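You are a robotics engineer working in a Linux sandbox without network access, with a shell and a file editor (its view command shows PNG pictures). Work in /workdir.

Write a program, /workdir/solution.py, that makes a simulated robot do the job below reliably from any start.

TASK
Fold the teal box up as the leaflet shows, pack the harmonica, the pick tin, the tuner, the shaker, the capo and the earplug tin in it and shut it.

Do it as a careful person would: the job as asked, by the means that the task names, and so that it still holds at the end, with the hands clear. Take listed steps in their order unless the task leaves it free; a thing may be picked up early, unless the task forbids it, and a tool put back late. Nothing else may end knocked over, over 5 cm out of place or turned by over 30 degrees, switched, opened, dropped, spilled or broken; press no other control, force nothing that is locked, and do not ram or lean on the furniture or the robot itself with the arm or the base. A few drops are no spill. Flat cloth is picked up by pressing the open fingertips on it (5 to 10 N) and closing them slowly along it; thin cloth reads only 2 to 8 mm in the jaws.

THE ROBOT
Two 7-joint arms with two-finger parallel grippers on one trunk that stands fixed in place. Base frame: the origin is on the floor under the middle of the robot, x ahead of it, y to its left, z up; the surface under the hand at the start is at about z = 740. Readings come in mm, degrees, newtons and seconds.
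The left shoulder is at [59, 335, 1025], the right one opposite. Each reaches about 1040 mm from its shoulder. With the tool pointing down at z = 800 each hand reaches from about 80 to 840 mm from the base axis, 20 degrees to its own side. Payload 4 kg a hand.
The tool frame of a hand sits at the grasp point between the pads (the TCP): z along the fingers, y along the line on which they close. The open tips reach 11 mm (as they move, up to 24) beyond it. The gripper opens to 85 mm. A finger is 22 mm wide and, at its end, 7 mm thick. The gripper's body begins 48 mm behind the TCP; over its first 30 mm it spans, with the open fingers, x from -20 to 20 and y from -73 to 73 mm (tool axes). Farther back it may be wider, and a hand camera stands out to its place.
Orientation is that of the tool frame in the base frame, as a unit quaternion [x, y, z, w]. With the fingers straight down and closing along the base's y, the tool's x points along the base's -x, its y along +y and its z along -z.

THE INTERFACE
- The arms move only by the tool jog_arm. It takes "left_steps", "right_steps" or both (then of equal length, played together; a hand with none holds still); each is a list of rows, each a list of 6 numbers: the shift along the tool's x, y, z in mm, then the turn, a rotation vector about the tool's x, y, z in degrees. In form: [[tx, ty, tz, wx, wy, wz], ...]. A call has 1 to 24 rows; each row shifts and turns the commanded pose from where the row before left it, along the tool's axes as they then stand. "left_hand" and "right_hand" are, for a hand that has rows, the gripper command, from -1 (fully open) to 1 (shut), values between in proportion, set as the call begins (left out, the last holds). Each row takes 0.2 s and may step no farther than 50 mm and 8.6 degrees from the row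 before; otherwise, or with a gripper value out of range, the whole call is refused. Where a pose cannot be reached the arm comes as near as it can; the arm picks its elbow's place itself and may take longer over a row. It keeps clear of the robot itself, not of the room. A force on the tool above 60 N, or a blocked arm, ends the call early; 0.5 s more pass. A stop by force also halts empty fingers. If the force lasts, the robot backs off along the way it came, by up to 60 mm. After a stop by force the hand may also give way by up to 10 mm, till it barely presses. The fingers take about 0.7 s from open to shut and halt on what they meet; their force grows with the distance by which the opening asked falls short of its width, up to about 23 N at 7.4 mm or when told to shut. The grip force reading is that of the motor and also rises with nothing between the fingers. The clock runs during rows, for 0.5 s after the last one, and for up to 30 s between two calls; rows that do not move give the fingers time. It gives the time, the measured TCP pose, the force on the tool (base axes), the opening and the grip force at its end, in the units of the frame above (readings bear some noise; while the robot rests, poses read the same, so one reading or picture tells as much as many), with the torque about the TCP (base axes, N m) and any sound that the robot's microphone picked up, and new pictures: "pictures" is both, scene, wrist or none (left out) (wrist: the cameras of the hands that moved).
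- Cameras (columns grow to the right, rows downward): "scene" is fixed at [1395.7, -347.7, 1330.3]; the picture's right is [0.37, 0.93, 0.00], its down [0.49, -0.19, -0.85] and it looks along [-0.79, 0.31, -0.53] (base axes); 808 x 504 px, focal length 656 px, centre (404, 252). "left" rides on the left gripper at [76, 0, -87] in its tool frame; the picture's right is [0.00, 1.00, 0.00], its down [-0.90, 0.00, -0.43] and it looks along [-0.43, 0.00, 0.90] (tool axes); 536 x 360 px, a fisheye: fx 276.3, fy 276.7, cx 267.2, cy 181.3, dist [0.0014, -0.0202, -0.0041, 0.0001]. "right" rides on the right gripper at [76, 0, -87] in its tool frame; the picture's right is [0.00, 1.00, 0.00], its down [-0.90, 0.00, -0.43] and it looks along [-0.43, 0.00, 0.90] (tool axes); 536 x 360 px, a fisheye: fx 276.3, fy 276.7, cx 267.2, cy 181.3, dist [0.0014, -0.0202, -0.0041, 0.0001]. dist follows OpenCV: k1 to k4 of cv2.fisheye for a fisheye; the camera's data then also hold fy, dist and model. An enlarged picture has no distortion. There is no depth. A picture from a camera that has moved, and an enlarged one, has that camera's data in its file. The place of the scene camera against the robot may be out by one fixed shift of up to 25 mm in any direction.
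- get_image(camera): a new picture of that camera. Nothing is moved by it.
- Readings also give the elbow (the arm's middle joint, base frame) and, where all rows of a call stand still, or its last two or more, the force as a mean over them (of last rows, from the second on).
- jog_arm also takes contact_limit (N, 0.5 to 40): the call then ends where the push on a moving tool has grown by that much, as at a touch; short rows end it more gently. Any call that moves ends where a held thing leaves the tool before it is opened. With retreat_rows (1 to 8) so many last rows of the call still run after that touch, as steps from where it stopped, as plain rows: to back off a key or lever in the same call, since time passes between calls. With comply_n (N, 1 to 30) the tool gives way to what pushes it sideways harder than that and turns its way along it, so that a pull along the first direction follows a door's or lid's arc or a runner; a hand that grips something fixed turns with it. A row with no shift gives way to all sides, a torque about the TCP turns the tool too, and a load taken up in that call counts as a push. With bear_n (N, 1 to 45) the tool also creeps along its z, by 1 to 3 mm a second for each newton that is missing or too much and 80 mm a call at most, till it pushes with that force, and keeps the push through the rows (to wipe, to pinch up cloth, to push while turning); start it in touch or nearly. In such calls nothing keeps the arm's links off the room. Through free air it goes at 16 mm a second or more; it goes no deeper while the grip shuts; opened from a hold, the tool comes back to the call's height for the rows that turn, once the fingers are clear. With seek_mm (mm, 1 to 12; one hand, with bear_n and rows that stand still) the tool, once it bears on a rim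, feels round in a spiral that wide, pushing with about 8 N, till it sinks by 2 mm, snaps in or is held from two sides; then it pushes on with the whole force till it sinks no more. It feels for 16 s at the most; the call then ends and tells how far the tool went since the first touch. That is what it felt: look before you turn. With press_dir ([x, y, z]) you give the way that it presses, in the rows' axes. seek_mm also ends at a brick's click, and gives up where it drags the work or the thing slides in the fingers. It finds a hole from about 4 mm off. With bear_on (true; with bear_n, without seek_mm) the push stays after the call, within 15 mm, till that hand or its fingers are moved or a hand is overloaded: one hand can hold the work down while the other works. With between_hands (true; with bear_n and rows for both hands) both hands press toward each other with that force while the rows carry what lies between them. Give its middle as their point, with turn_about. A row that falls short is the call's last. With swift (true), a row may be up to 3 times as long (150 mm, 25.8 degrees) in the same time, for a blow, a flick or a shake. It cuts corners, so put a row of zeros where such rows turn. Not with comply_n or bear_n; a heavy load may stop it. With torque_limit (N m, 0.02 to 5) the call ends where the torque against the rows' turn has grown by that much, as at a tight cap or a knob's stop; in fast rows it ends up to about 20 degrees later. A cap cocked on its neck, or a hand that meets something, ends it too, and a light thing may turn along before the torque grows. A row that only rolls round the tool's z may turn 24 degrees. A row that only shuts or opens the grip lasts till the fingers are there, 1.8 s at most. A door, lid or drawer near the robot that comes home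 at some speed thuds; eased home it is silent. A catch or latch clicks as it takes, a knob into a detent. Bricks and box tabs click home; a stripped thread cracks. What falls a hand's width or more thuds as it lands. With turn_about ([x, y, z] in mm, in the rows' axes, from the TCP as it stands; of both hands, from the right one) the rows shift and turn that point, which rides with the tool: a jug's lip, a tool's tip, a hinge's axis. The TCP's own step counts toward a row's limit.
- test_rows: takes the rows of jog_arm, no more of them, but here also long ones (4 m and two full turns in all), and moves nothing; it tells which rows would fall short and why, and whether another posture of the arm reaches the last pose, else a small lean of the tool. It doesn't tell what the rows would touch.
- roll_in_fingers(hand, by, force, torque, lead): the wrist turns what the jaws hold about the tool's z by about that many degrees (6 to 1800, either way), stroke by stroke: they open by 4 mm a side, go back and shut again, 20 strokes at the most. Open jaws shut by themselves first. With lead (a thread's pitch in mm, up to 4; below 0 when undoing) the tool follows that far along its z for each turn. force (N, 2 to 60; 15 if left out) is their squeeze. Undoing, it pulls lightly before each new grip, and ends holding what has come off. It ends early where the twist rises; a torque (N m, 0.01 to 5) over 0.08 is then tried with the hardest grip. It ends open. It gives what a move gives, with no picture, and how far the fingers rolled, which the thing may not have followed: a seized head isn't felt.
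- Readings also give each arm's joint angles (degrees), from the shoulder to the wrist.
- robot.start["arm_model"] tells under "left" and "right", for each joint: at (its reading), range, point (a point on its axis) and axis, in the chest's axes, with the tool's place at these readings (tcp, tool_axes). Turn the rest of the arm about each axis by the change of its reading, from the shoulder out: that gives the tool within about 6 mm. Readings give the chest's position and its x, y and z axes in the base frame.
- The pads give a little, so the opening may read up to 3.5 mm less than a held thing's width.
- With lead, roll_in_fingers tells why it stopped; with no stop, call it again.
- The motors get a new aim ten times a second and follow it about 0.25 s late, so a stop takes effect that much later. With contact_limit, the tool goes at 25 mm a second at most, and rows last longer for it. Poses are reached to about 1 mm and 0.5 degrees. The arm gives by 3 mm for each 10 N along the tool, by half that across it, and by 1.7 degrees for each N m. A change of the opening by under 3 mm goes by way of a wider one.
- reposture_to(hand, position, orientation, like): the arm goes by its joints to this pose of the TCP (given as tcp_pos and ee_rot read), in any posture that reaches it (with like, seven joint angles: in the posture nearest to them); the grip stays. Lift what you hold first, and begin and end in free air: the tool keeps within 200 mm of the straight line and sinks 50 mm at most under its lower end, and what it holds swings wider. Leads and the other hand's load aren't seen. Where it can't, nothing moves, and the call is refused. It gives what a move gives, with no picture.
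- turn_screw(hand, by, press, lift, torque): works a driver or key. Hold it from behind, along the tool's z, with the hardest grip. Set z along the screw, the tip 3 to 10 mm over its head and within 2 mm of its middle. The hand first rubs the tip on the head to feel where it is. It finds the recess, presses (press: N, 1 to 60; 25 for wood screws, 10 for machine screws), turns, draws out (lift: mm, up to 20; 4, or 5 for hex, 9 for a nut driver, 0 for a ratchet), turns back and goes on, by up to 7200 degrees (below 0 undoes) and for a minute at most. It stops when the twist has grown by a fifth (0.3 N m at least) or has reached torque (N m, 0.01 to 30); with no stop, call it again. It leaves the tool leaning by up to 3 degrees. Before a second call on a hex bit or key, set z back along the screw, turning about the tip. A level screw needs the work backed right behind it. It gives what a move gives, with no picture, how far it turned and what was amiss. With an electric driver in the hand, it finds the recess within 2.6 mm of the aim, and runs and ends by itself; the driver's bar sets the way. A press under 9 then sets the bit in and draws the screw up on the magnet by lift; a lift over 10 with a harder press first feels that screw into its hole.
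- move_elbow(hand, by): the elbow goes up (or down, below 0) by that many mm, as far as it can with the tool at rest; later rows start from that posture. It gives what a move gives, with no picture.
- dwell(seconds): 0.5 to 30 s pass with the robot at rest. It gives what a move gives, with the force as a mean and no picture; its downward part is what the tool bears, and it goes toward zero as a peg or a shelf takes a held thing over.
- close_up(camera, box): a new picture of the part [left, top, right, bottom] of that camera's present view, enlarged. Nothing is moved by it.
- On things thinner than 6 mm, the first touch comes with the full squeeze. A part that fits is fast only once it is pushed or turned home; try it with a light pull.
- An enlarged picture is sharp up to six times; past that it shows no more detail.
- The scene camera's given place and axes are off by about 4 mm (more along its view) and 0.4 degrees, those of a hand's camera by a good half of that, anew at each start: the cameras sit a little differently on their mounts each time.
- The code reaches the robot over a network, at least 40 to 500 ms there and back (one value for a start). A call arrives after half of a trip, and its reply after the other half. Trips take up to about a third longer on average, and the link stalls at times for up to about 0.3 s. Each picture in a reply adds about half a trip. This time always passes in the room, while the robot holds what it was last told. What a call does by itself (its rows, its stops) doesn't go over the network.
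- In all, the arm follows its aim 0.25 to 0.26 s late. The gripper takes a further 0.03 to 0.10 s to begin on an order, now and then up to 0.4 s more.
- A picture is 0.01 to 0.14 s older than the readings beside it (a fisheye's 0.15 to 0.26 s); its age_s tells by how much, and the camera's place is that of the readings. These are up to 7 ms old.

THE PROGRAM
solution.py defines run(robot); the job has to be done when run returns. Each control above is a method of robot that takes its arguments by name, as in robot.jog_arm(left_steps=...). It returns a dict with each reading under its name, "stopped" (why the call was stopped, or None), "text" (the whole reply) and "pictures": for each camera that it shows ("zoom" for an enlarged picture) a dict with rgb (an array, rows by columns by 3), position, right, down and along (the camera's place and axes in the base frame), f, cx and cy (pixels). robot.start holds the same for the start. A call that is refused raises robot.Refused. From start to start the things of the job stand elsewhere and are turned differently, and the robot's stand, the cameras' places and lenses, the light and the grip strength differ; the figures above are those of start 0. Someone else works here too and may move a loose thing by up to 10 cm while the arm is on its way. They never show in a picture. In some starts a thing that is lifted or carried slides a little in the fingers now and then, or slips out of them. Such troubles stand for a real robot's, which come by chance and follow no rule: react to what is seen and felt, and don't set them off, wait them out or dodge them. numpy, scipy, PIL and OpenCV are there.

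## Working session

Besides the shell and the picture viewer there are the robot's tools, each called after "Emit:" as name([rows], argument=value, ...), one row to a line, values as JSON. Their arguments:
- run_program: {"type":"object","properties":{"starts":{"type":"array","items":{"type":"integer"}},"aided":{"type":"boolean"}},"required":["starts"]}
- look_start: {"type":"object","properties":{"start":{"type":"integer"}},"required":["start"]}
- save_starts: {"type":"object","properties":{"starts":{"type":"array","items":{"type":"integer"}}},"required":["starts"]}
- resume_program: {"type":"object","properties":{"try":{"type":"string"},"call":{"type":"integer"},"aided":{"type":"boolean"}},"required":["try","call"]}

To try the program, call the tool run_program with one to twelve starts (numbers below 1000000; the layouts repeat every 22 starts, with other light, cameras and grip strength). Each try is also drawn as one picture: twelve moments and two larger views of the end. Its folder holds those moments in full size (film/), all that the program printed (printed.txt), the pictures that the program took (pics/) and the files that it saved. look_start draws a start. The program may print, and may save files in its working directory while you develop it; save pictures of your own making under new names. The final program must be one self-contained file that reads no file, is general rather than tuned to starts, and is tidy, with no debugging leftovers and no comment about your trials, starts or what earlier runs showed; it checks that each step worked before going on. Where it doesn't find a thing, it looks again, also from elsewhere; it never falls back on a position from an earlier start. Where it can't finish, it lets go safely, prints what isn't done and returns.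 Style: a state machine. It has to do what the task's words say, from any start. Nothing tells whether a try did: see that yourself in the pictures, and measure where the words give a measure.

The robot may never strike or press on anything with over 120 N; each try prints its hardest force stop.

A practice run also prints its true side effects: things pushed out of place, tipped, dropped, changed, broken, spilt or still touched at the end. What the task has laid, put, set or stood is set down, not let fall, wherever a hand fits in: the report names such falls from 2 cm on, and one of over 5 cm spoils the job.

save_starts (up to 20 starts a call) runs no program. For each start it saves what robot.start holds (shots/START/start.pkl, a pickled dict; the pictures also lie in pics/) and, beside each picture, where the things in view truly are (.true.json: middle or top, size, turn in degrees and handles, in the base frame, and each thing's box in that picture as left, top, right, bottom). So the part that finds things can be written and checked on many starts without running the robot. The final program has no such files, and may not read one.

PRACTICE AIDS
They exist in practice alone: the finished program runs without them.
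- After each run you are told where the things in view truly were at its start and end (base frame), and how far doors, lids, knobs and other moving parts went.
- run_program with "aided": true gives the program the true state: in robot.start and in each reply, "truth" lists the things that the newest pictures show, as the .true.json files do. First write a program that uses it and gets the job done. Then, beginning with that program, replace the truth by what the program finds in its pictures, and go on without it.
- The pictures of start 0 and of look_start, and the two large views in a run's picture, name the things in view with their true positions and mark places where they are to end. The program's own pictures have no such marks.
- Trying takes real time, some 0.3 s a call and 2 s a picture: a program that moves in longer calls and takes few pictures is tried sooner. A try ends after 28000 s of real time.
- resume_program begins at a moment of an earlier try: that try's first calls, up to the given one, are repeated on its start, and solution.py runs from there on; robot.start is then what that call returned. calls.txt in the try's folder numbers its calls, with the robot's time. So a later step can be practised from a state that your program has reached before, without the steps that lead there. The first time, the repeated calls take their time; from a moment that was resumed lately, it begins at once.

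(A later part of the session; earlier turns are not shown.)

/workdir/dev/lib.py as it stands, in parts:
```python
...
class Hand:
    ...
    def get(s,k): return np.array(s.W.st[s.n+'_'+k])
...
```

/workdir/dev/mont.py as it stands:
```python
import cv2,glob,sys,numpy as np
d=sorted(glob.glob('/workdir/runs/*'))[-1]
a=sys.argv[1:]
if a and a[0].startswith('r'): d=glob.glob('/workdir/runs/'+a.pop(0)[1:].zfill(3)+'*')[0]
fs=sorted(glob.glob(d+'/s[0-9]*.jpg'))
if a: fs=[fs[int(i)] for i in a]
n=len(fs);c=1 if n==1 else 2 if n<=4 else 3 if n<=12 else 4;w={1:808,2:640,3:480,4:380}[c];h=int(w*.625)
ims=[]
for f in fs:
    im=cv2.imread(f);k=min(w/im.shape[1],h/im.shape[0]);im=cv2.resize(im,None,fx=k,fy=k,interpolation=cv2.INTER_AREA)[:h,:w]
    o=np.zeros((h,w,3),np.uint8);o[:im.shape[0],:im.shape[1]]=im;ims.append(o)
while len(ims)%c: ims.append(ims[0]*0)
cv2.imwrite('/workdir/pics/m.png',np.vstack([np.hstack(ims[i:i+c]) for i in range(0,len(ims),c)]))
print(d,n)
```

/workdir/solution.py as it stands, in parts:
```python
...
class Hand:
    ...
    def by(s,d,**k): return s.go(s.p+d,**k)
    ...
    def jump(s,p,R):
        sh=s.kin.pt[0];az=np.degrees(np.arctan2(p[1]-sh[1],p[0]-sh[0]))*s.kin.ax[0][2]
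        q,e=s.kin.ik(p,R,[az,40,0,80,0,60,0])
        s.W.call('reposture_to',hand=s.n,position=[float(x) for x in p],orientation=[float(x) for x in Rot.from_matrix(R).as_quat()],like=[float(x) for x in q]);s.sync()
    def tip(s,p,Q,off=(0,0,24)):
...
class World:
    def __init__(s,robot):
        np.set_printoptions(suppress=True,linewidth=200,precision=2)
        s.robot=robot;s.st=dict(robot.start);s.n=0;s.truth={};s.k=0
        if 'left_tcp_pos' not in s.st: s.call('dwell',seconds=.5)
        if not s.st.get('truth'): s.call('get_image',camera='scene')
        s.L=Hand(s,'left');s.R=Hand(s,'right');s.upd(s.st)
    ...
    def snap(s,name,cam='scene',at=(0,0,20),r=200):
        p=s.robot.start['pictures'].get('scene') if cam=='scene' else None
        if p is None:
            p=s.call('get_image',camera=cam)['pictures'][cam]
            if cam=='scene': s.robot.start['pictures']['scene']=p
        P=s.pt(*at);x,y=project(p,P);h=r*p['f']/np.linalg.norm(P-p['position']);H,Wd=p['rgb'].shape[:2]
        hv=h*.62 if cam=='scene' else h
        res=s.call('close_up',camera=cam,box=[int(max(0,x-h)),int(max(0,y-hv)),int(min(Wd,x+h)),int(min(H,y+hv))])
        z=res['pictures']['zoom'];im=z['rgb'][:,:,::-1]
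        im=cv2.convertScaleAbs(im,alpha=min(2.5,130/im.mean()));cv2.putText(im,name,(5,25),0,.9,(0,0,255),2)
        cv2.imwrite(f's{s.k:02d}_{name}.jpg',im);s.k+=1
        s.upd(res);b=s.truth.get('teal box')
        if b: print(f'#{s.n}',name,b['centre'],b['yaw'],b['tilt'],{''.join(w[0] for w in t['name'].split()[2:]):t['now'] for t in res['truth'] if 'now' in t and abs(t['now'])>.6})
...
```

Emit:
resume_program(try="029_start19", call=254, aided=true)

```text
start 19: the program ran to its end; ended at 467 s after 38 calls; force stops 0; side effects: none; picture: runs/030_start19/film.png
truly, at the start (base frame, mm): teal box middle [569.0, -30.0, 741.0], turned -14.0 degrees; harmonica middle [315.0, -121.0, 750.0], turned -10.0 degrees; teal box inside top [569.0, -28.0, 743.0], turned -14.0 degrees; pick tin middle [335.0, 191.0, 748.0], turned 82.0 degrees; tuner middle [329.0, 73.0, 751.0], turned -8.0 degrees; shaker middle [753.0, -117.0, 750.0], turned 168.0 degrees; capo middle [846.0, -171.0, 749.0], turned -92.0 degrees; earplug tin middle [778.0, -187.0, 749.0], turned 123.0 degrees; teal box left lid wing middle [507.0, 179.0, 741.0], turned to 0.0 degrees (shut 90.0, open 0.0); leaflet middle [565.0, 384.0, 873.0], turned 0.0 degrees; teal box inner wall middle [533.0, -174.0, 741.0], turned to 0.0 degrees (shut 90.0, open 0.0); teal box wall top middle [540.0, -148.0, 741.0], turned to -0.0 degrees (shut 90.0, open 0.0); teal box left back ear middle [475.0, 91.0, 741.0], turned to 0.0 degrees (shut 90.0, open 0.0); teal box lid middle [613.0, 150.0, 741.0], turned to -0.0 degrees (shut 90.0, open 0.0); teal box front wall middle [546.0, -122.0, 741.0], turned to -0.0 degrees (shut 90.0, open 0.0); teal box lid flap middle [634.0, 233.0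, 741.0], turned to 0.0 degrees (shut 90.0, open 0.0)
truly, at the end (base frame, mm): teal box middle [539.0, -76.0, 741.0], turned -6.0 degrees; harmonica middle [315.0, -121.0, 750.0], turned -10.0 degrees; teal box inside top [540.0, -74.0, 743.0], turned -6.0 degrees; pick tin middle [335.0, 191.0, 748.0], turned 82.0 degrees; tuner middle [329.0, 73.0, 751.0], turned -8.0 degrees; shaker middle [753.0, -117.0, 750.0], turned 168.0 degrees; capo middle [846.0, -171.0, 749.0], turned -92.0 degrees; earplug tin middle [778.0, -187.0, 749.0], turned 123.0 degrees; teal box wall top middle [532.0, -144.0, 789.0], turned to 89.8 degrees (shut 90.0, open 0.0); teal box lid middle [540.0, -69.0, 788.0], turned to 92.7 degrees (shut 90.0, open 0.0); teal box lid flap middle [533.0, -136.0, 769.0], turned to 86.8 degrees (shut 90.0, open 0.0); teal box inner wall middle [533.0, -140.0, 765.0], turned to 89.3 degrees (shut 90.0, open 0.0); teal box front wall middle [532.0, -147.0, 765.0], turned to 89.4 degrees (shut 90.0, open 0.0); teal box back wall middle [547.0, -3.0, 765.0], turned to 87.3 degrees (shut 90.0, open 0.0); teal box right front ear middle [599.0, -151.0, 765.0], turned to 89.6 degrees (shut 90.0, open 0.0); teal box right back ear middle [617.0, -15.0, 765.0], turned to 89.4 degrees (shut 90.0, open 0.0)
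truly, parts that move: teal box left lid wing turns from 90 (shut) to 0 (open) degrees: 0 at the start, 0 to 90.1 on the way, 90 at the end; teal box inner wall turns from 90 (shut) to 0 (open) degrees: 0 at the start, 0 to 89.3 on the way, 89.3 at the end; teal box wall top turns from 90 (shut) to 0 (open) degrees: -0 at the start, -0 to 90.1 on the way, 89.8 at the end; teal box left back ear turns from 90 (shut) to 0 (open) degrees: 0 at the start, 0 to 89.6 on the way, 89.4 at the end; teal box lid turns from 90 (shut) to 0 (open) degrees: -0 at the start, -0 to 92.7 on the way, 92.7 at the end; teal box front wall turns from 90 (shut) to 0 (open) degrees: -0 at the start, -0 to 90.5 on the way, 89.4 at the end; teal box lid flap turns from 90 (shut) to 0 (open) degrees: 0 at the start, 0 to 112.8 on the way, 86.8 at the end; teal box left side turns from 90 (shut) to 0 (open) degrees: 89.2 at the start, 89.2 to 89.2 on the way, 89.2 at the end
e': 86.6}
 l tip [ 0.6 39.9 77.3] dev [ 0.6 -1.2  2. ] F [-0.1  1.8  1.4] w 0.1 elb [ 344.  224. 1315.]
#11 sp [541.0, -59.0, 742.0] -5.0 0 {'wt': 90.0, 'l': 59.4, 'fw': 89.8, 'iw': 89.1, 'lf': 53.4, 'bw': 85.7, 'rfe': 89.6, 'rlw': 96.4}
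 l tip [-0.3 31.  74.7] dev [-0.4 -1.4  1.7] F [-0.3  0.9  0.3] w 0.1 elb [ 347.  228. 1316.]
#13 150 [541.0, -59.0, 742.0] -5.0 0 {'wt': 90.0, 'l': 59.6, 'fw': 89.7, 'iw': 89.1, 'lf': 53.3, 'bw': 89.9, 'rfe': 89.6, 'rlw': 96.4}
 r tip [  0.7 -48.8  95.8] dev [0.6 0.5 0.3] F [-0.   0.1  1.3] w 45.8 elb [ 306. -213. 1346.]
#21 cage [540.0, -61.0, 741.0] -5.0 0 {'lf': 53.3, 'l': 64.5, 'bw': 89.4, 'wt': 89.9, 'iw': 89.3, 'fw': 89.4, 'rbe': 89.5, 'lbe': 89.5}
 l tip [ 0.5 82.9 34.4] dev [ 0.5 -1.   1. ] F [0.3 0.2 0.5] w 0.1 elb [ 358.  231. 1305.]
#23 back [540.0, -61.0, 741.0] -5.0 0 {'lf': 53.3, 'bw': 89.2, 'l': 64.6, 'wt': 89.9, 'rbe': 89.5, 'lbe': 89.5, 'iw': 89.3, 'fw': 89.4}
 r tip [  1.4 -25.1  81.5] dev [ 1.3 -1.1  1.3] F [-0.1 -3.4  2.6] w 44.8 elb [ 316. -241. 1348.]
 l tip [ 1.1 85.1 34.7] dev [1.1 1.1 1.3] F [0.7 4.2 0. ] w 0.1 elb [ 359.  231. 1305.]
#25 bent [541.0, -62.0, 741.0] -5.0 0 {'lf': 112.8, 'bw': 84.3, 'l': 69.9, 'wt': 89.9, 'rbe': 89.1, 'lbe': 89.1, 'iw': 89.3, 'fw': 89.4}
 r tip [  0.9 -32.2  59.3] dev [ 0.9 -1.1 -0.1] F [ 0.  -4.1  1.3] w 45.8 elb [ 337. -315. 1342.]
 l tip [ 1.  84.9 34.8] dev [1.  0.9 1.4] F [-0.5  3.3  0.1] w 0.1 elb [ 360.  231. 1303.]
#27 in [541.0, -61.0, 741.0] -6.0 0 {'lf': 107.1, 'bw': 86.1, 'wt': 89.9, 'l': 80.6, 'iw': 89.3, 'fw': 89.4, 'rbe': 89.3, 'lbe': 89.3}
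 r tip [  0.9 -58.4  54. ] dev [ 0.9 -0.1  0.9] F [-1.2  0.2  2. ] w 45.4 elb [ 319. -219. 1337.]
 l tip [ 0.4 82.8 34.4] dev [ 0.4 -1.1  1. ] F [-0.9  0.  -0.5] w 0.1 elb [ 358.  230. 1306.]
#29 low [539.0, -76.0, 741.0] -6.0 0 {'wt': 89.9, 'lf': 89.8, 'bw': 87.0, 'l': 88.8, 'iw': 89.3, 'fw': 89.4, 'lbe': 89.3, 'rbe': 89.3}
 r tip [  1.  -58.6  47.4] dev [ 0.9 -0.1  3.3] F [-1.5 -0.7  5.9] w 45.7 elb [ 324. -214. 1334.]
 l tip [ 0.3 82.7 34.5] dev [ 0.3 -1.2  1.1] F [-0.  -0.7 -0.1] w 0.1 elb [ 358.  230. 1306.]
#31 home [539.0, -76.0, 741.0] -6.0 0 {'wt': 89.8, 'lf': 86.8, 'bw': 87.3, 'iw': 89.3, 'fw': 89.4, 'l': 92.7, 'rfe': 89.6, 'lbe': 89.4}
#36 free [539.0, -76.0, 741.0] -6.0 0 {'wt': 89.8, 'l': 92.7, 'lf': 86.8, 'iw': 89.3, 'fw': 89.4, 'bw': 87.3, 'rfe': 89.6, 'lbe': 89.4}
#38 later [539.0, -76.0, 741.0] -6.0 0 {'wt': 89.8, 'l': 92.7, 'lf': 86.8, 'iw': 89.3, 'fw': 89.4, 'bw': 87.3, 'rfe': 89.6, 'lbe': 89.4}
```

```bash
cd /workdir; python3 dev/mont.py; cat $(ls -d runs/* | tail -1)/printed.txt | head -11
```

```text
/workdir/runs/030_start19 14
 l tip [  1.3 134.5  14.8] dev [1.3 2.9 1.5] F [0.7 6.9 2.6] w 0.1 elb [ 394.  310. 1278.]
#3 low [540.0, -60.0, 741.0] -6.0 0 {'wt': 90.1, 'l': 75.1, 'fw': 89.7, 'iw': 89.1, 'rfe': 89.7, 'rlw': 96.6, 'rbe': 82.2}
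 l tip [  0.9 126.   47.2] dev [ 0.8  2.  -0.4] F [ 1.8  3.9 -1.2] w 0.1 elb [ 368.  285. 1308.]
#5 sp [540.0, -60.0, 748.0] -5.0 5 {'wt': 90.0, 'l': 66.7, 'fw': 90.5, 'iw': 89.1, 'bw': 17.0, 'rfe': 90.6, 'rbe': 82.2, 'rlw': 96.6}
 l tip [  0.3 113.1  64. ] dev [ 0.3  1.9 -0.3] F [-0.1  3.5 -0.8] w 0.1 elb [ 358.  266. 1318.]
#7 sp [540.0, -60.0, 749.0] -5.0 6 {'wt': 90.0, 'l': 63.3, 'fw': 90.5, 'iw': 89.1, 'bw': 34.5, 'rbe': 84.3, 'lbe': 84.3, 'rlw': 96.6}
 l tip [ 0.2 94.  74.4] dev [ 0.2 -0.6  0.7] F [-0.4  1.9  0.6] w 0.1 elb [ 345.  255. 1323.]
#9 sp [541.0, -59.0, 744.0] -5.0 2 {'wt': 90.0, 'l': 61.5, 'fw': 90.5, 'iw': 89.1, 'bw': 52.7, 'rfe': 90.6, 'rbe': 86.6, 'lbe': 86.6}
 l tip [ 0.6 39.9 77.3] dev [ 0.6 -1.2  2. ] F [-0.1  1.8  1.4] w 0.1 elb [ 344.  224. 1315.]
#11 sp [541.0, -59.0, 742.0] -5.0 0 {'wt': 90.0, 'l': 59.4, 'fw': 89.8, 'iw': 89.1, 'lf': 53.4, 'bw': 85.7, 'rfe': 89.6, 'rlw': 96.4}
 l tip [-0.3 31.  74.7] dev [-0.4 -1.4  1.7] F [-0.3  0.9  0.3] w 0.1 elb [ 347.  228. 1316.]
```

View /workdir/pics/m.png

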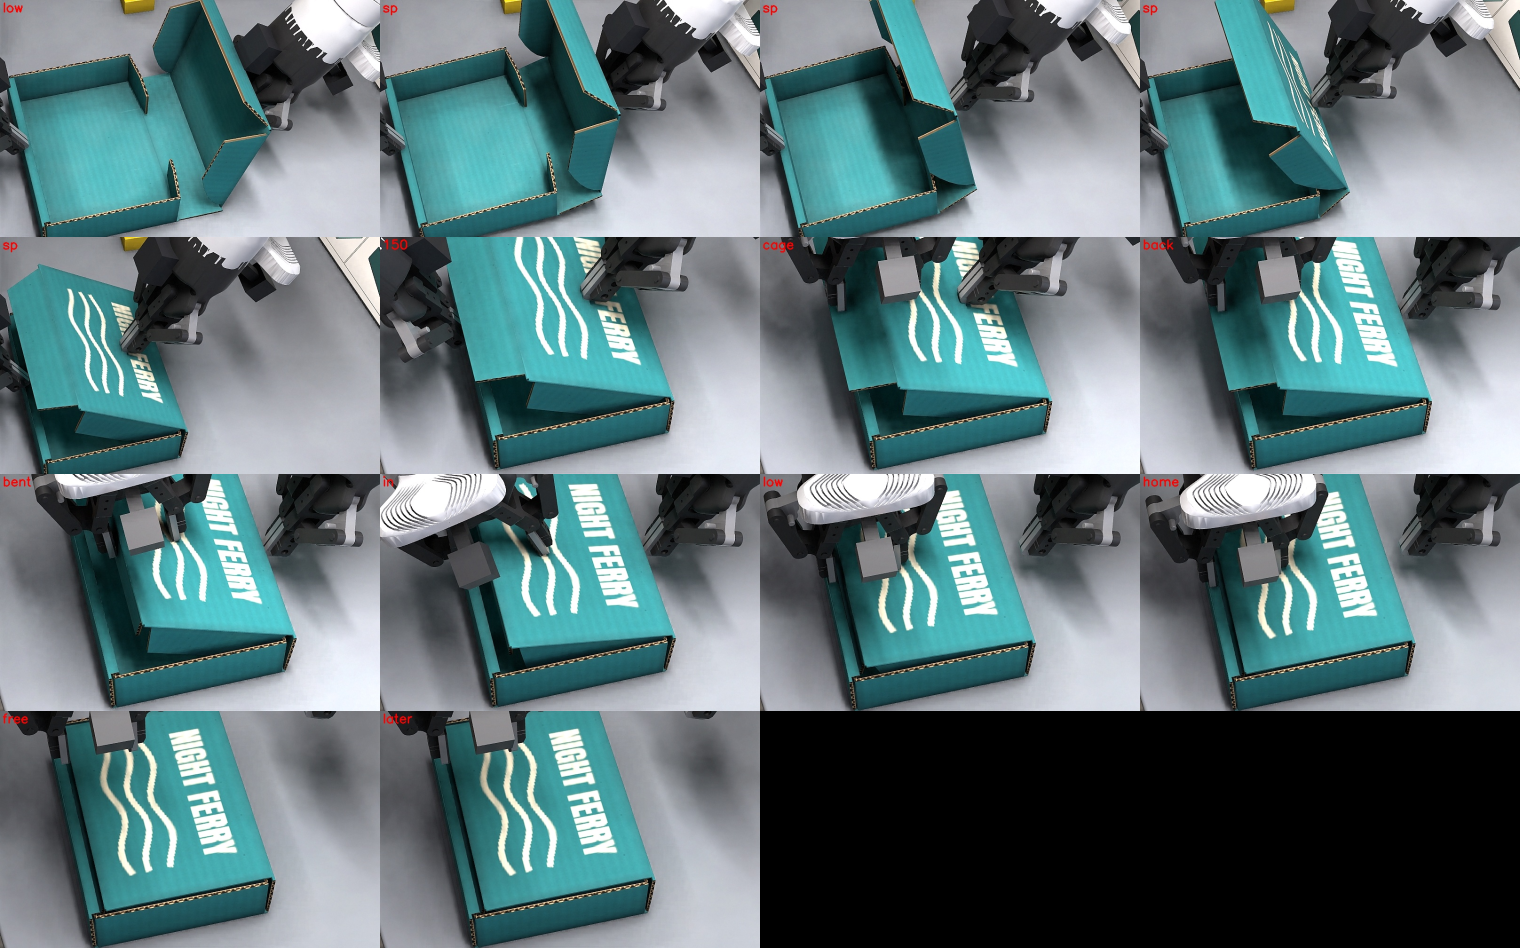

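```bash
cd /workdir
cat dev/cam.py; python3 - <<'EOF'
import json,glob,numpy as np,cv2
t=json.load(open(sorted(glob.glob('/workdir/shots/0/pics/*scene.true.json'))[0]))
for x in (t if isinstance(t,list) else t.get('things')): print(x)
EOF
```

```text
import numpy as np,cv2
def project(p,X):
    d=np.asarray(X,float)-p['position']
    x,y,z=d@p['right'],d@p['down'],d@p['along']
    if p.get('model')=='fisheye':
        r=np.hypot(x,y)+1e-9;t=np.arctan2(r,z);k=p['dist'];t2=t*t
        td=t*(1+t2*(k[0]+t2*(k[1]+t2*(k[2]+t2*k[3]))))
        return np.stack([p['cx']+p['f']*td*x/r,p['cy']+p['fy']*td*y/r],-1)
    return np.stack([p['cx']+p['f']*x/z,p['cy']+p.get('fy',p['f'])*y/z],-1)
def ortho(p,c,yaw,xr,yr,z,s):
    u,v=np.meshgrid(np.arange(xr[0],xr[1],1/s),np.arange(yr[1],yr[0],-1/s))
    a=np.radians(yaw)
    X=np.stack([c[0]+u*np.cos(a)-v*np.sin(a),c[1]+u*np.sin(a)+v*np.cos(a),u*0+z],-1)
    m=project(p,X).astype(np.float32)
    return cv2.remap(p['rgb'],m[...,0]-.5,m[...,1]-.5,cv2.INTER_CUBIC)[:,:,::-1].copy()
{'name': 'teal box', 'centre': [623.0, -70.0, 741.0], 'size': [193.0, 143.0, 3.0], 'yaw': -5.0, 'tilt': 0, 'foot_top_z': [740.0, 743.0], 'box': [323, 248, 446, 334]}
{'name': 'harmonica', 'centre': [408.0, -158.0, 750.0], 'size': [100.0, 27.0, 20.0], 'yaw': 44.0, 'tilt': 0, 'foot_top_z': [740.0, 760.0], 'box': [263, 214, 320, 240]}
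{'name': 'teal box inside', 'top': [623.0, -68.0, 743.0], 'size': [166.0, 106.0], 'yaw': -5.0}
{'name': 'pick tin', 'centre': [445.0, -14.0, 748.0], 'size': [56.0, 34.0, 17.0], 'yaw': 128.0, 'tilt': 0, 'foot_top_z': [740.0, 757.0], 'box': [360, 211, 392, 235]}
{'name': 'tuner', 'centre': [352.0, -28.0, 751.0], 'size': [48.0, 38.0, 22.0], 'yaw': -176.0, 'tilt': 0, 'foot_top_z': [740.0, 762.0], 'box': [339, 188, 367, 213]}
{'name': 'shaker', 'centre': [1011.0, 89.0, 750.0], 'size': [60.0, 32.0, 21.0], 'yaw': 177.0, 'tilt': 0, 'foot_top_z': [740.0, 761.0], 'box': [600, 408, 653, 460]}
{'name': 'capo', 'centre': [837.0, -44.0, 749.0], 'size': [74.0, 30.0, 19.0], 'yaw': -37.0, 'tilt': 0, 'foot_top_z': [740.0, 759.0], 'box': [438, 341, 473, 393]}
{'name': 'earplug tin', 'centre': [849.0, 80.0, 749.0], 'size': [39.0, 39.0, 19.0], 'yaw': 67.0, 'tilt': 0, 'foot_top_z': [740.0, 759.0], 'box': [529, 335, 560, 364]}
{'name': 'teal box left lid wing', 'centre': [531.0, 127.0, 741.0], 'handles': [[518.0, 139.0, 741.0]], 'moves': 'turns', 'axis': [0.09, 1.0, 0.0], 'pivot': [548.0, 123.0, 741.0], 'now': 0.0, 'shut_open': [90.0, 0.0], 'box': [438, 225, 504, 244]}
{'name': 'leaflet', 'centre': [626.0, 379.0, 873.0], 'size': [420.0, 193.0, 265.0], 'yaw': 1.0, 'tilt': 0, 'foot_top_z': [740.0, 1005.0], 'box': [514, 49, 796, 316]}
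{'name': 'teal box lid flap', 'centre': [647.0, 200.0, 741.0], 'handles': [[648.0, 212.0, 741.0]], 'moves': 'turns', 'axis': [1.0, -0.09, 0.0], 'pivot': [646.0, 181.0, 741.0], 'now': 0.0, 'shut_open': [90.0, 0.0], 'box': [508, 235, 574, 292]}
{'name': 'teal box lid', 'centre': [640.0, 115.0, 741.0], 'moves': 'turns', 'axis': [1.0, -0.09, 0.0], 'pivot': [634.0, 48.0, 741.0], 'now': -0.0, 'shut_open': [90.0, 0.0], 'box': [435, 234, 557, 309]}
{'name': 'teal box left back ear', 'centre': [512.0, 35.0, 741.0], 'handles': [[523.0, 54.0, 741.0]], 'moves': 'turns', 'axis': [1.0, -0.09, 0.0], 'pivot': [509.0, 9.0, 741.0], 'now': 0.0, 'shut_open': [90.0, 0.0], 'box': [399, 232, 435, 248]}
{'name': 'teal box back wall', 'centre': [632.0, 25.0, 741.0], 'moves': 'turns', 'axis': [1.0, -0.09, 0.0], 'pivot': [630.0, 1.0, 741.0], 'now': -0.0, 'shut_open': [90.0, 0.0], 'box': [408, 244, 477, 316]}
{'name': 'teal box left side', 'centre': [504.0, -59.0, 741.0], 'moves': 'turns', 'axis': [0.09, 1.0, 0.0], 'pivot': [527.0, -61.0, 741.0], 'now': 0.0, 'shut_open': [90.0, 0.0], 'box': [320, 234, 406, 260]}
{'name': 'teal box left front ear', 'centre': [495.0, -156.0, 741.0], 'handles': [[503.0, -180.0, 741.0]], 'moves': 'turns', 'axis': [-1.0, 0.09, 0.0], 'pivot': [497.0, -127.0, 741.0], 'now': -0.0, 'shut_open': [90.0, 0.0], 'box': [286, 246, 325, 266]}
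```

```bash
cd /workdir; cat > dev/lay.py <<'EOF'
import json,glob,numpy as np,cv2
def truth(n):
    T={}
    for f in glob.glob(f'/workdir/shots/{n%22}/pics/*.true.json'):
        t=json.load(open(f))
        for x in (t if isinstance(t,list) else t['things']): T[x['name']]=x
    return T
if __name__=='__main__':
  ims=[]
  for n in range(22):
    T=truth(n);k=.3
    im=np.full((330,300,3),255,np.uint8)
    px=lambda P:np.int32(np.c_[(P[:,0]-150)*k,(500-P[:,1])*k])
    def poly(t,P,c):
        a=np.radians(t['yaw']);R=np.array([[np.cos(a),-np.sin(a)],[np.sin(a),np.cos(a)]]);cv2.fillPoly(im,[px(np.array(P)@R.T+t['centre'][:2])],c)
    for sy in(335,-335): cv2.circle(im,tuple(int(v) for v in px(np.array([[59,sy]]))[0]),int(730*k),(200,200,200))
    h=[(93,-170),(97,-127),(143,-127),(143,122),(92,124),(131,167),(131,230),(92,245),(86,290)]
    poly(T['teal box'],h+[(-a,b) for a,b in h[::-1]],(140,140,0))
    for nm,c in(('harmonica',(90,90,90)),('pick tin',(0,0,255)),('tuner',(0,200,230)),('shaker',(0,120,255)),('capo',(0,180,0)),('earplug tin',(255,0,0)),('leaflet',(200,220,220))):
        if nm in T:
            a,b=np.array(T[nm]['size'][:2])/2;poly(T[nm],[(a,b),(-a,b),(-a,-b),(a,-b)],c)
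    cv2.putText(im,str(n),(3,20),0,.6,0,2);cv2.rectangle(im,(0,0),(299,329),0);ims.append(im)
  ims+=[ims[0]*0]*2
  cv2.imwrite('/workdir/pics/m.png',np.vstack([np.hstack(ims[i:i+6]) for i in range(0,24,6)]))
EOF
python3 dev/lay.py; python3 - <<'EOF'
import cv2,numpy as np
ims=[cv2.resize(cv2.imread(f'/workdir/shots/{n}/pics/000_scene.png'),(485,302),interpolation=cv2.INTER_AREA) for n in (0,3,5,7,11,13,15,16,17,18,20,21)]
cv2.imwrite('/workdir/pics/m2.png',np.vstack([np.hstack(ims[i:i+3]) for i in range(0,12,3)]))
EOF
```

```text
(no output)
```

View /workdir/pics/m.png

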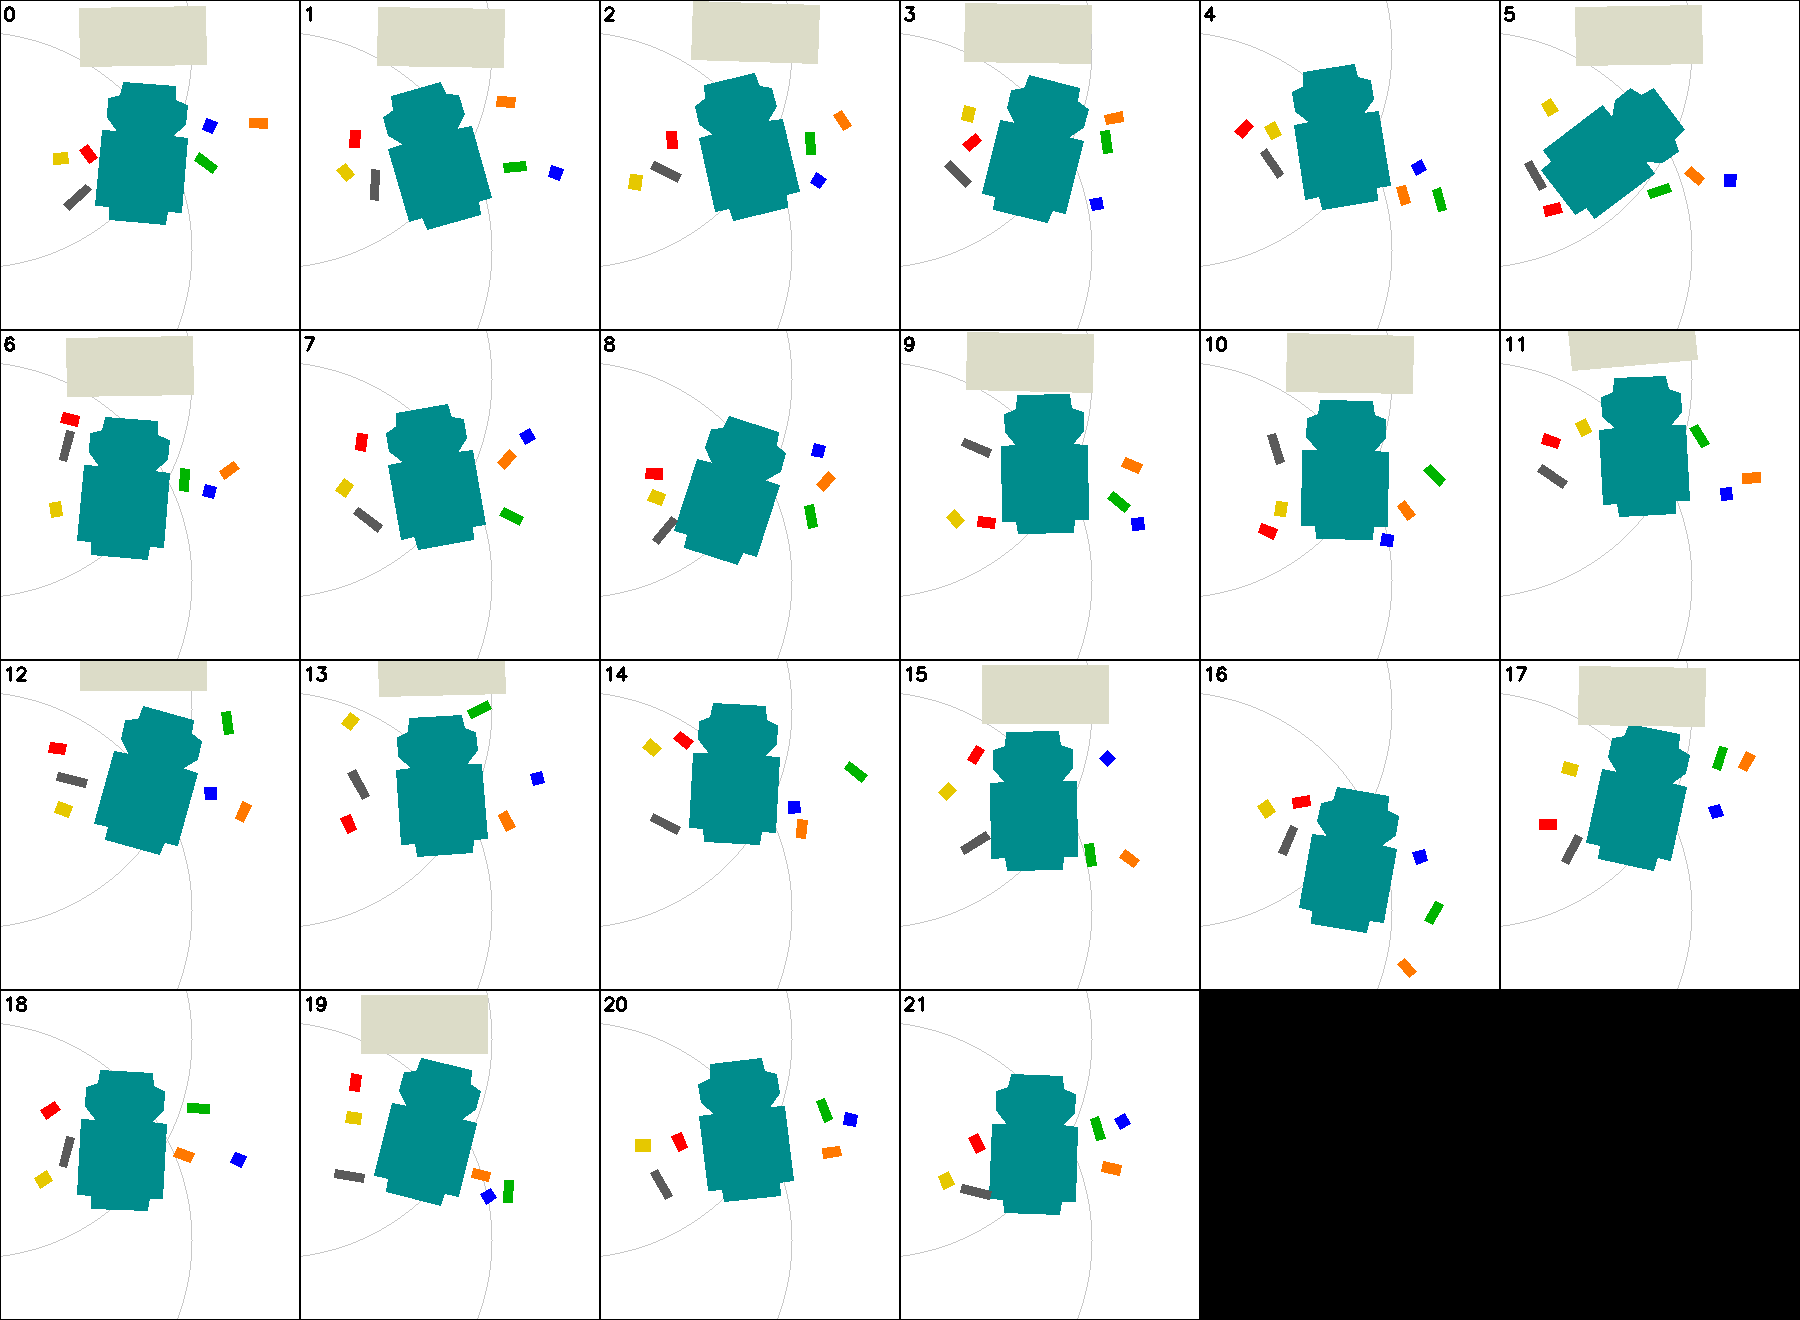

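View /workdir/pics/m2.png

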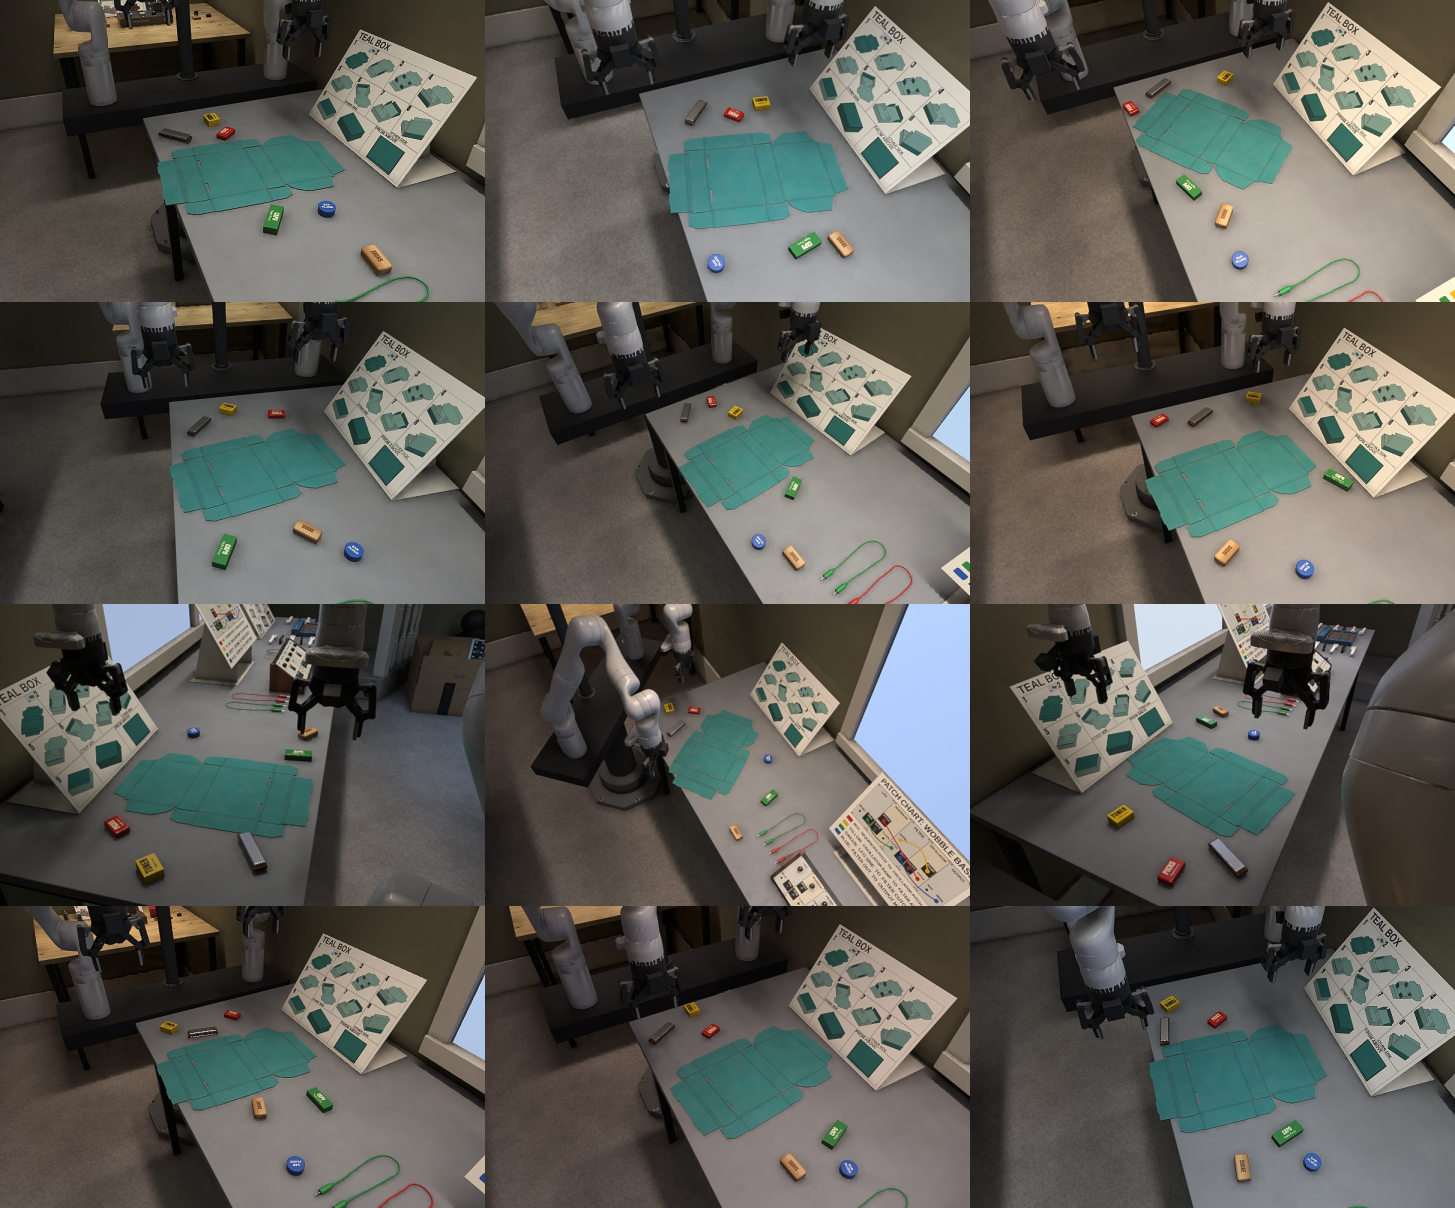

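```bash
mkdir -p /workdir/src; cd /workdir; cat > src/a_base.py <<'EOF'
"""Folds the teal box, packs six small things in it and shuts it.

Lengths are in mm, angles in degrees, forces in N. The box frame has its origin on the table under
the middle of the box's floor: u runs across the box, v toward the lid and w up.
"""
import itertools
from collections import namedtuple

import cv2
import numpy as np
from scipy import ndimage
from scipy.spatial.transform import Rotation

TABLE = 740.0
X, Y, Z = np.eye(3)


class Failed(Exception):
    """A step did not have the effect that it should have had."""


# ---------------------------------------------------------------- geometry

def vec(*parts):
    return np.array(parts, float)


def norm(v):
    return float(np.linalg.norm(v))


def unit(v):
    return np.asarray(v, float) / norm(v)


def cos_sin(angle):
    return np.cos(np.radians(angle)), np.sin(np.radians(angle))


def wrap(angle, period=360.0):
    return (angle + period / 2) % period - period / 2


def bearing(v):
    return float(np.degrees(np.arctan2(v[1], v[0])))


def turned(rotvec):
    return Rotation.from_rotvec(rotvec, degrees=True).as_matrix()


def rotvec_of(matrix):
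    return Rotation.from_matrix(matrix).as_rotvec(degrees=True)


def pointing(heading, lean=0.0, toward=0.0):
    """Tool axes: fingers down, camera on the side `heading`, body leant over to the side `toward`."""
    return turned(turned(toward * Z) @ Y * lean) @ turned(heading * Z) @ np.diag([1.0, -1.0, -1.0])


def tip_length(opening):
    """How far the fingertips reach beyond the TCP."""
    return float(np.interp(opening, [0, 20, 43, 65, 85], [24, 23.6, 21.5, 17.3, 11]))


TIP = (0, 0, tip_length(0))
Pose = namedtuple("Pose", "place axes")


def pose_at(point, axes, part=TIP):
    """The pose of the TCP that brings `part`, a point in tool axes, to `point`."""
    return Pose(np.asarray(point, float) - axes @ vec(*part), axes)


def shifted(pose, shift):
    return Pose(pose.place + shift, pose.axes)


def rectangle(length, width):
    return np.array([(1, 1), (-1, 1), (-1, -1), (1, -1)]) * vec(length, width) / 2


def laid(outline, x, y, yaw):
    """A flat outline, turned by yaw and moved to (x, y)."""
    c, s = cos_sin(yaw)
    return np.asarray(outline, float) @ np.array([[c, s], [-s, c]]) + (x, y)


def gap_between(a, b):
    """The gap between two convex outlines along their best parting line; below 0 if they overlap."""
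    edges = np.vstack([a - np.roll(a, 1, 0), b - np.roll(b, 1, 0)])
    normals = edges[:, ::-1] * (1, -1) / np.linalg.norm(edges, axis=1, keepdims=True)
    pa, pb = a @ normals.T, b @ normals.T
    return float(np.maximum(pa.min(0) - pb.max(0), pb.min(0) - pa.max(0)).max())
EOF
cat > src/e_arm.py <<'EOF'
# ---------------------------------------------------------------- arms

MAX_ROWS = 24
STILL = [0.0] * 6
WRIST = 310.0                   # from the wrist's centre to the TCP
REACH = (290.0, 712.0)          # workable distances from the shoulder to the wrist's centre


class Arm:
    """One arm. `aim` is the pose that it was last told to take."""

    def __init__(self, robot, readings, name):
        self.robot, self.readings, self.name = robot, readings, name
        self.side = 1 if name == "left" else -1
        self.shoulder = vec(59, 335 * self.side, 1025)
        self.aim = self.pose

    @property
    def pose(self):
        axes = Rotation.from_quat(self.readings[self.name + "_ee_rot"]).as_matrix()
        return Pose(vec(*self.readings[self.name + "_tcp_pos"]), axes)

    @property
    def force(self):
        return vec(*self.readings[self.name + "_contact_force"])

    @property
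    def opening(self):
        return self.readings[self.name + "_gripper_width"]

    def call(self, control, **arguments):
        reply = getattr(self.robot, control)(**arguments)
        self.readings.update(reply)
        return reply

    def sync(self):
        self.aim = self.pose

    def stretch(self, pose):
        return norm(pose.place - WRIST * pose.axes[:, 2] - self.shoulder)

    def split(self, pose):
        """A pose's lean (a rotation vector) and heading, the latter within the last joint's range."""
        across = np.cross(-Z, pose.axes[:, 2])
        lean = across / max(norm(across), 1e-9) * np.degrees(np.arctan2(norm(across), -pose.axes[2, 2]))
        outward = bearing(pose.place - self.shoulder)
        return lean, outward + wrap(bearing(turned(-lean) @ pose.axes[:, 0]) - outward)

    def twist(self, pose):
        return abs(self.split(pose)[1] - bearing(pose.place - self.shoulder))

    def reaches(self, pose):
        return REACH[0] < self.stretch(pose) < REACH[1] and self.twist(pose) < 135

    def rows_to(self, poses, step, turn):
        rows = []
        for pose in poses:
            shift, spin = pose.place - self.aim.place, rotvec_of(self.aim.axes.T @ pose.axes)
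            count = max(1, int(np.ceil(max(norm(shift) / step, norm(spin) / turn))))
            for i in range(count):
                axes = self.aim.axes @ turned(spin * i / count)
                rows.append((np.r_[axes.T @ shift, spin] / count).tolist())
            self.aim = pose
        return rows

    def follow(self, poses, step=45, turn=8, opening=None, wait=0.0, **options):
        """Goes through the poses and waits there. Gives the reason if it was stopped on the way."""
        rows = self.rows_to(poses, step, turn) + [STILL] * round(wait / 0.2)
        if opening is not None:
            options[self.name + "_hand"] = float(np.clip(1 - opening / 42.5, -1, 1))
        for first in range(0, len(rows), MAX_ROWS):
            reply = self.call("jog_arm", **{self.name + "_steps": rows[first:first + MAX_ROWS]}, **options)
            if reply["stopped"]:
                self.sync()
                return reply["stopped"]
        return None

    def shift(self, by, **options):
        return self.follow([shifted(self.aim, by)], **options)

    def grip(self, opening):
        self.follow([], opening=opening, wait=0.2)

    def settle(self, pose, within=0.7):
        """Goes to a pose in free air and takes out what the arm falls short by."""
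        self.follow([pose], wait=0.2)
        for _ in range(2):
            self.sync()
            if norm(self.aim.place - pose.place) < within:
                break
            self.follow([pose], wait=0.2)
        self.sync()

    def travel(self, pose, height, **options):
        """Goes up, over and down to a pose, with the TCP at least `height` above the table on the way."""
        self.sync()
        ends = [vec(*p.place[:2], max(p.place[2], TABLE + height)) for p in (self.aim, pose)]
        (lean0, heading0), (lean1, heading1) = self.split(self.aim), self.split(pose)
        spin = np.hypot(norm(lean1 - lean0), heading1 - heading0)
        count = int(max(norm(ends[1] - ends[0]) / options.get("step", 45), spin / 7.5)) + 1
        way = [Pose(ends[0] + k * (ends[1] - ends[0]),
                    turned(lean0 + k * (lean1 - lean0)) @ pointing(heading0 + k * (heading1 - heading0)))
               for k in np.linspace(0, 1, count + 1)]
        stopped = self.follow(way + [pose], wait=0.4, **options)
        if stopped or norm(self.pose.place - pose.place) > 12:
            raise Failed(f"the {self.name} hand did not get where it should ({stopped or 'it fell short'})")

    def reposture(self, pose):
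        """Goes to a pose with the elbow up and the last joint near the middle of its range."""
        swing = -self.side * bearing(pose.place - self.shoulder)
        self.call("reposture_to", hand=self.name, position=pose.place.tolist(),
                  orientation=Rotation.from_matrix(pose.axes).as_quat().tolist(), like=[swing, 25, 0, 80, 0, 60, 0])
        self.sync()

    def press(self, force, direction, poses=(), **options):
        """Pushes in a direction (base axes) with a set force, while going through the poses."""
        along = (self.aim.axes.T @ unit(direction)).tolist()
        return self.follow(poses, bear_n=force, press_dir=along, **options)

    def plumb(self):
        """The way to push for a force straight down: the arm gives more across itself than along."""
        return unit(-Z + 0.33 * unit((self.shoulder - self.aim.place) * (1, 1, 0)))
EOF
cat > dev/collect.py <<'EOF'
import pickle
def run(robot):
    np.set_printoptions(suppress=True,precision=1)
    rd=dict(robot.start);L,R=Arm(robot,rd,'left'),Arm(robot,rd,'right')
    T={t['name']:t for t in robot.start['truth']};D=[]
    log=open('log.txt','w')
    for c,p in robot.start['pictures'].items(): D.append(('start',c,p,dict(T),None))
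    def pic(tag,a):
        c=a.name if a else 'scene'
        r=robot.get_image(camera=c);T.update({t['name']:t for t in r['truth']});D.append((tag,c,r['pictures'][c],dict(T),a and (tuple(a.pose),a.opening)))
    try:
        for a in (R,L):
            a.shift(Z*(1120-a.aim.place[2]))
            a.reposture(Pose(vec(430,a.side*170,1130),pointing(0,10,180)));print(rd[a.name+'_joint angles'],rd[a.name+'_elbow'],file=log)
        for a in (R,L): pic('near',a)
        for a in (R,L):
            a.travel(Pose(vec(680,a.side*150-30,1130),pointing(0,32,180)),300);pic('far',a)
        b=T['teal box'];o=vec(*b['centre'][:2],740);B=turned(b['yaw']*Z)
        park={L:Pose(vec(400,230,1060),pointing(0)),R:Pose(vec(380,-400,1000),pointing(0))}
        L.travel(park[L],300)
        for a in (R,L):
            for az,h in ((-80,170),(0,260),(80,170)):
                a.travel(Pose(vec(min(o[0],600)-20,o[1]+50,740+h),pointing(az,15,180)),150);pic('cal',a)
            a.travel(park[a],200)
        for n in ('harmonica','pick tin','tuner','shaker','capo','earplug tin'):
            t=T[n];c=vec(*t['centre'][:2],740)
            a=min((L,R),key=lambda a:norm(c-a.shoulder)+(1000 if norm((c-a.shoulder)[:2])<300 else 0));out=bearing(c-a.shoulder)
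            P=Pose(c+75*Z,pointing(out+wrap(t['yaw']-out,180)))
            far=not a.reaches(P)
            for k in range(5,75,5):
                if a.reaches(P): break
                P=pose_at(c+(t['size'][2]+40)*Z,pointing(out,k,out+180))
            a.travel(P,130,opening=85);pic('hover '+n,a)
            if far and k>=20:
                a.follow([shifted(P,-36*Z)],opening=0,step=8)
                a.press(6,a.plumb(),wait=1);print(n,k,'press',a.force,a.pose.place-a.aim.place,file=log)
                d=-15*unit((c-a.shoulder)*(1,1,0))
                a.press(6,a.plumb(),[shifted(a.aim,d)],step=5);print(n,'drag',d,a.force,a.pose.place-a.aim.place,file=log)
                a.sync();a.shift(40*Z);a.grip(85);pic('hover '+n,a);print(n,'moved',vec(*T[n]['centre'])-t['centre'],T[n]['yaw']-t['yaw'],file=log)
            a.travel(park[a],130)
        pic('end',None)
    except Exception as e: print('ERR',repr(e),rd['text'][-300:])
    pickle.dump(D,open('data.pkl','wb'));log.close()
EOF
cat src/a_base.py src/e_arm.py dev/collect.py > solution.py
```

```text
(no output)
```

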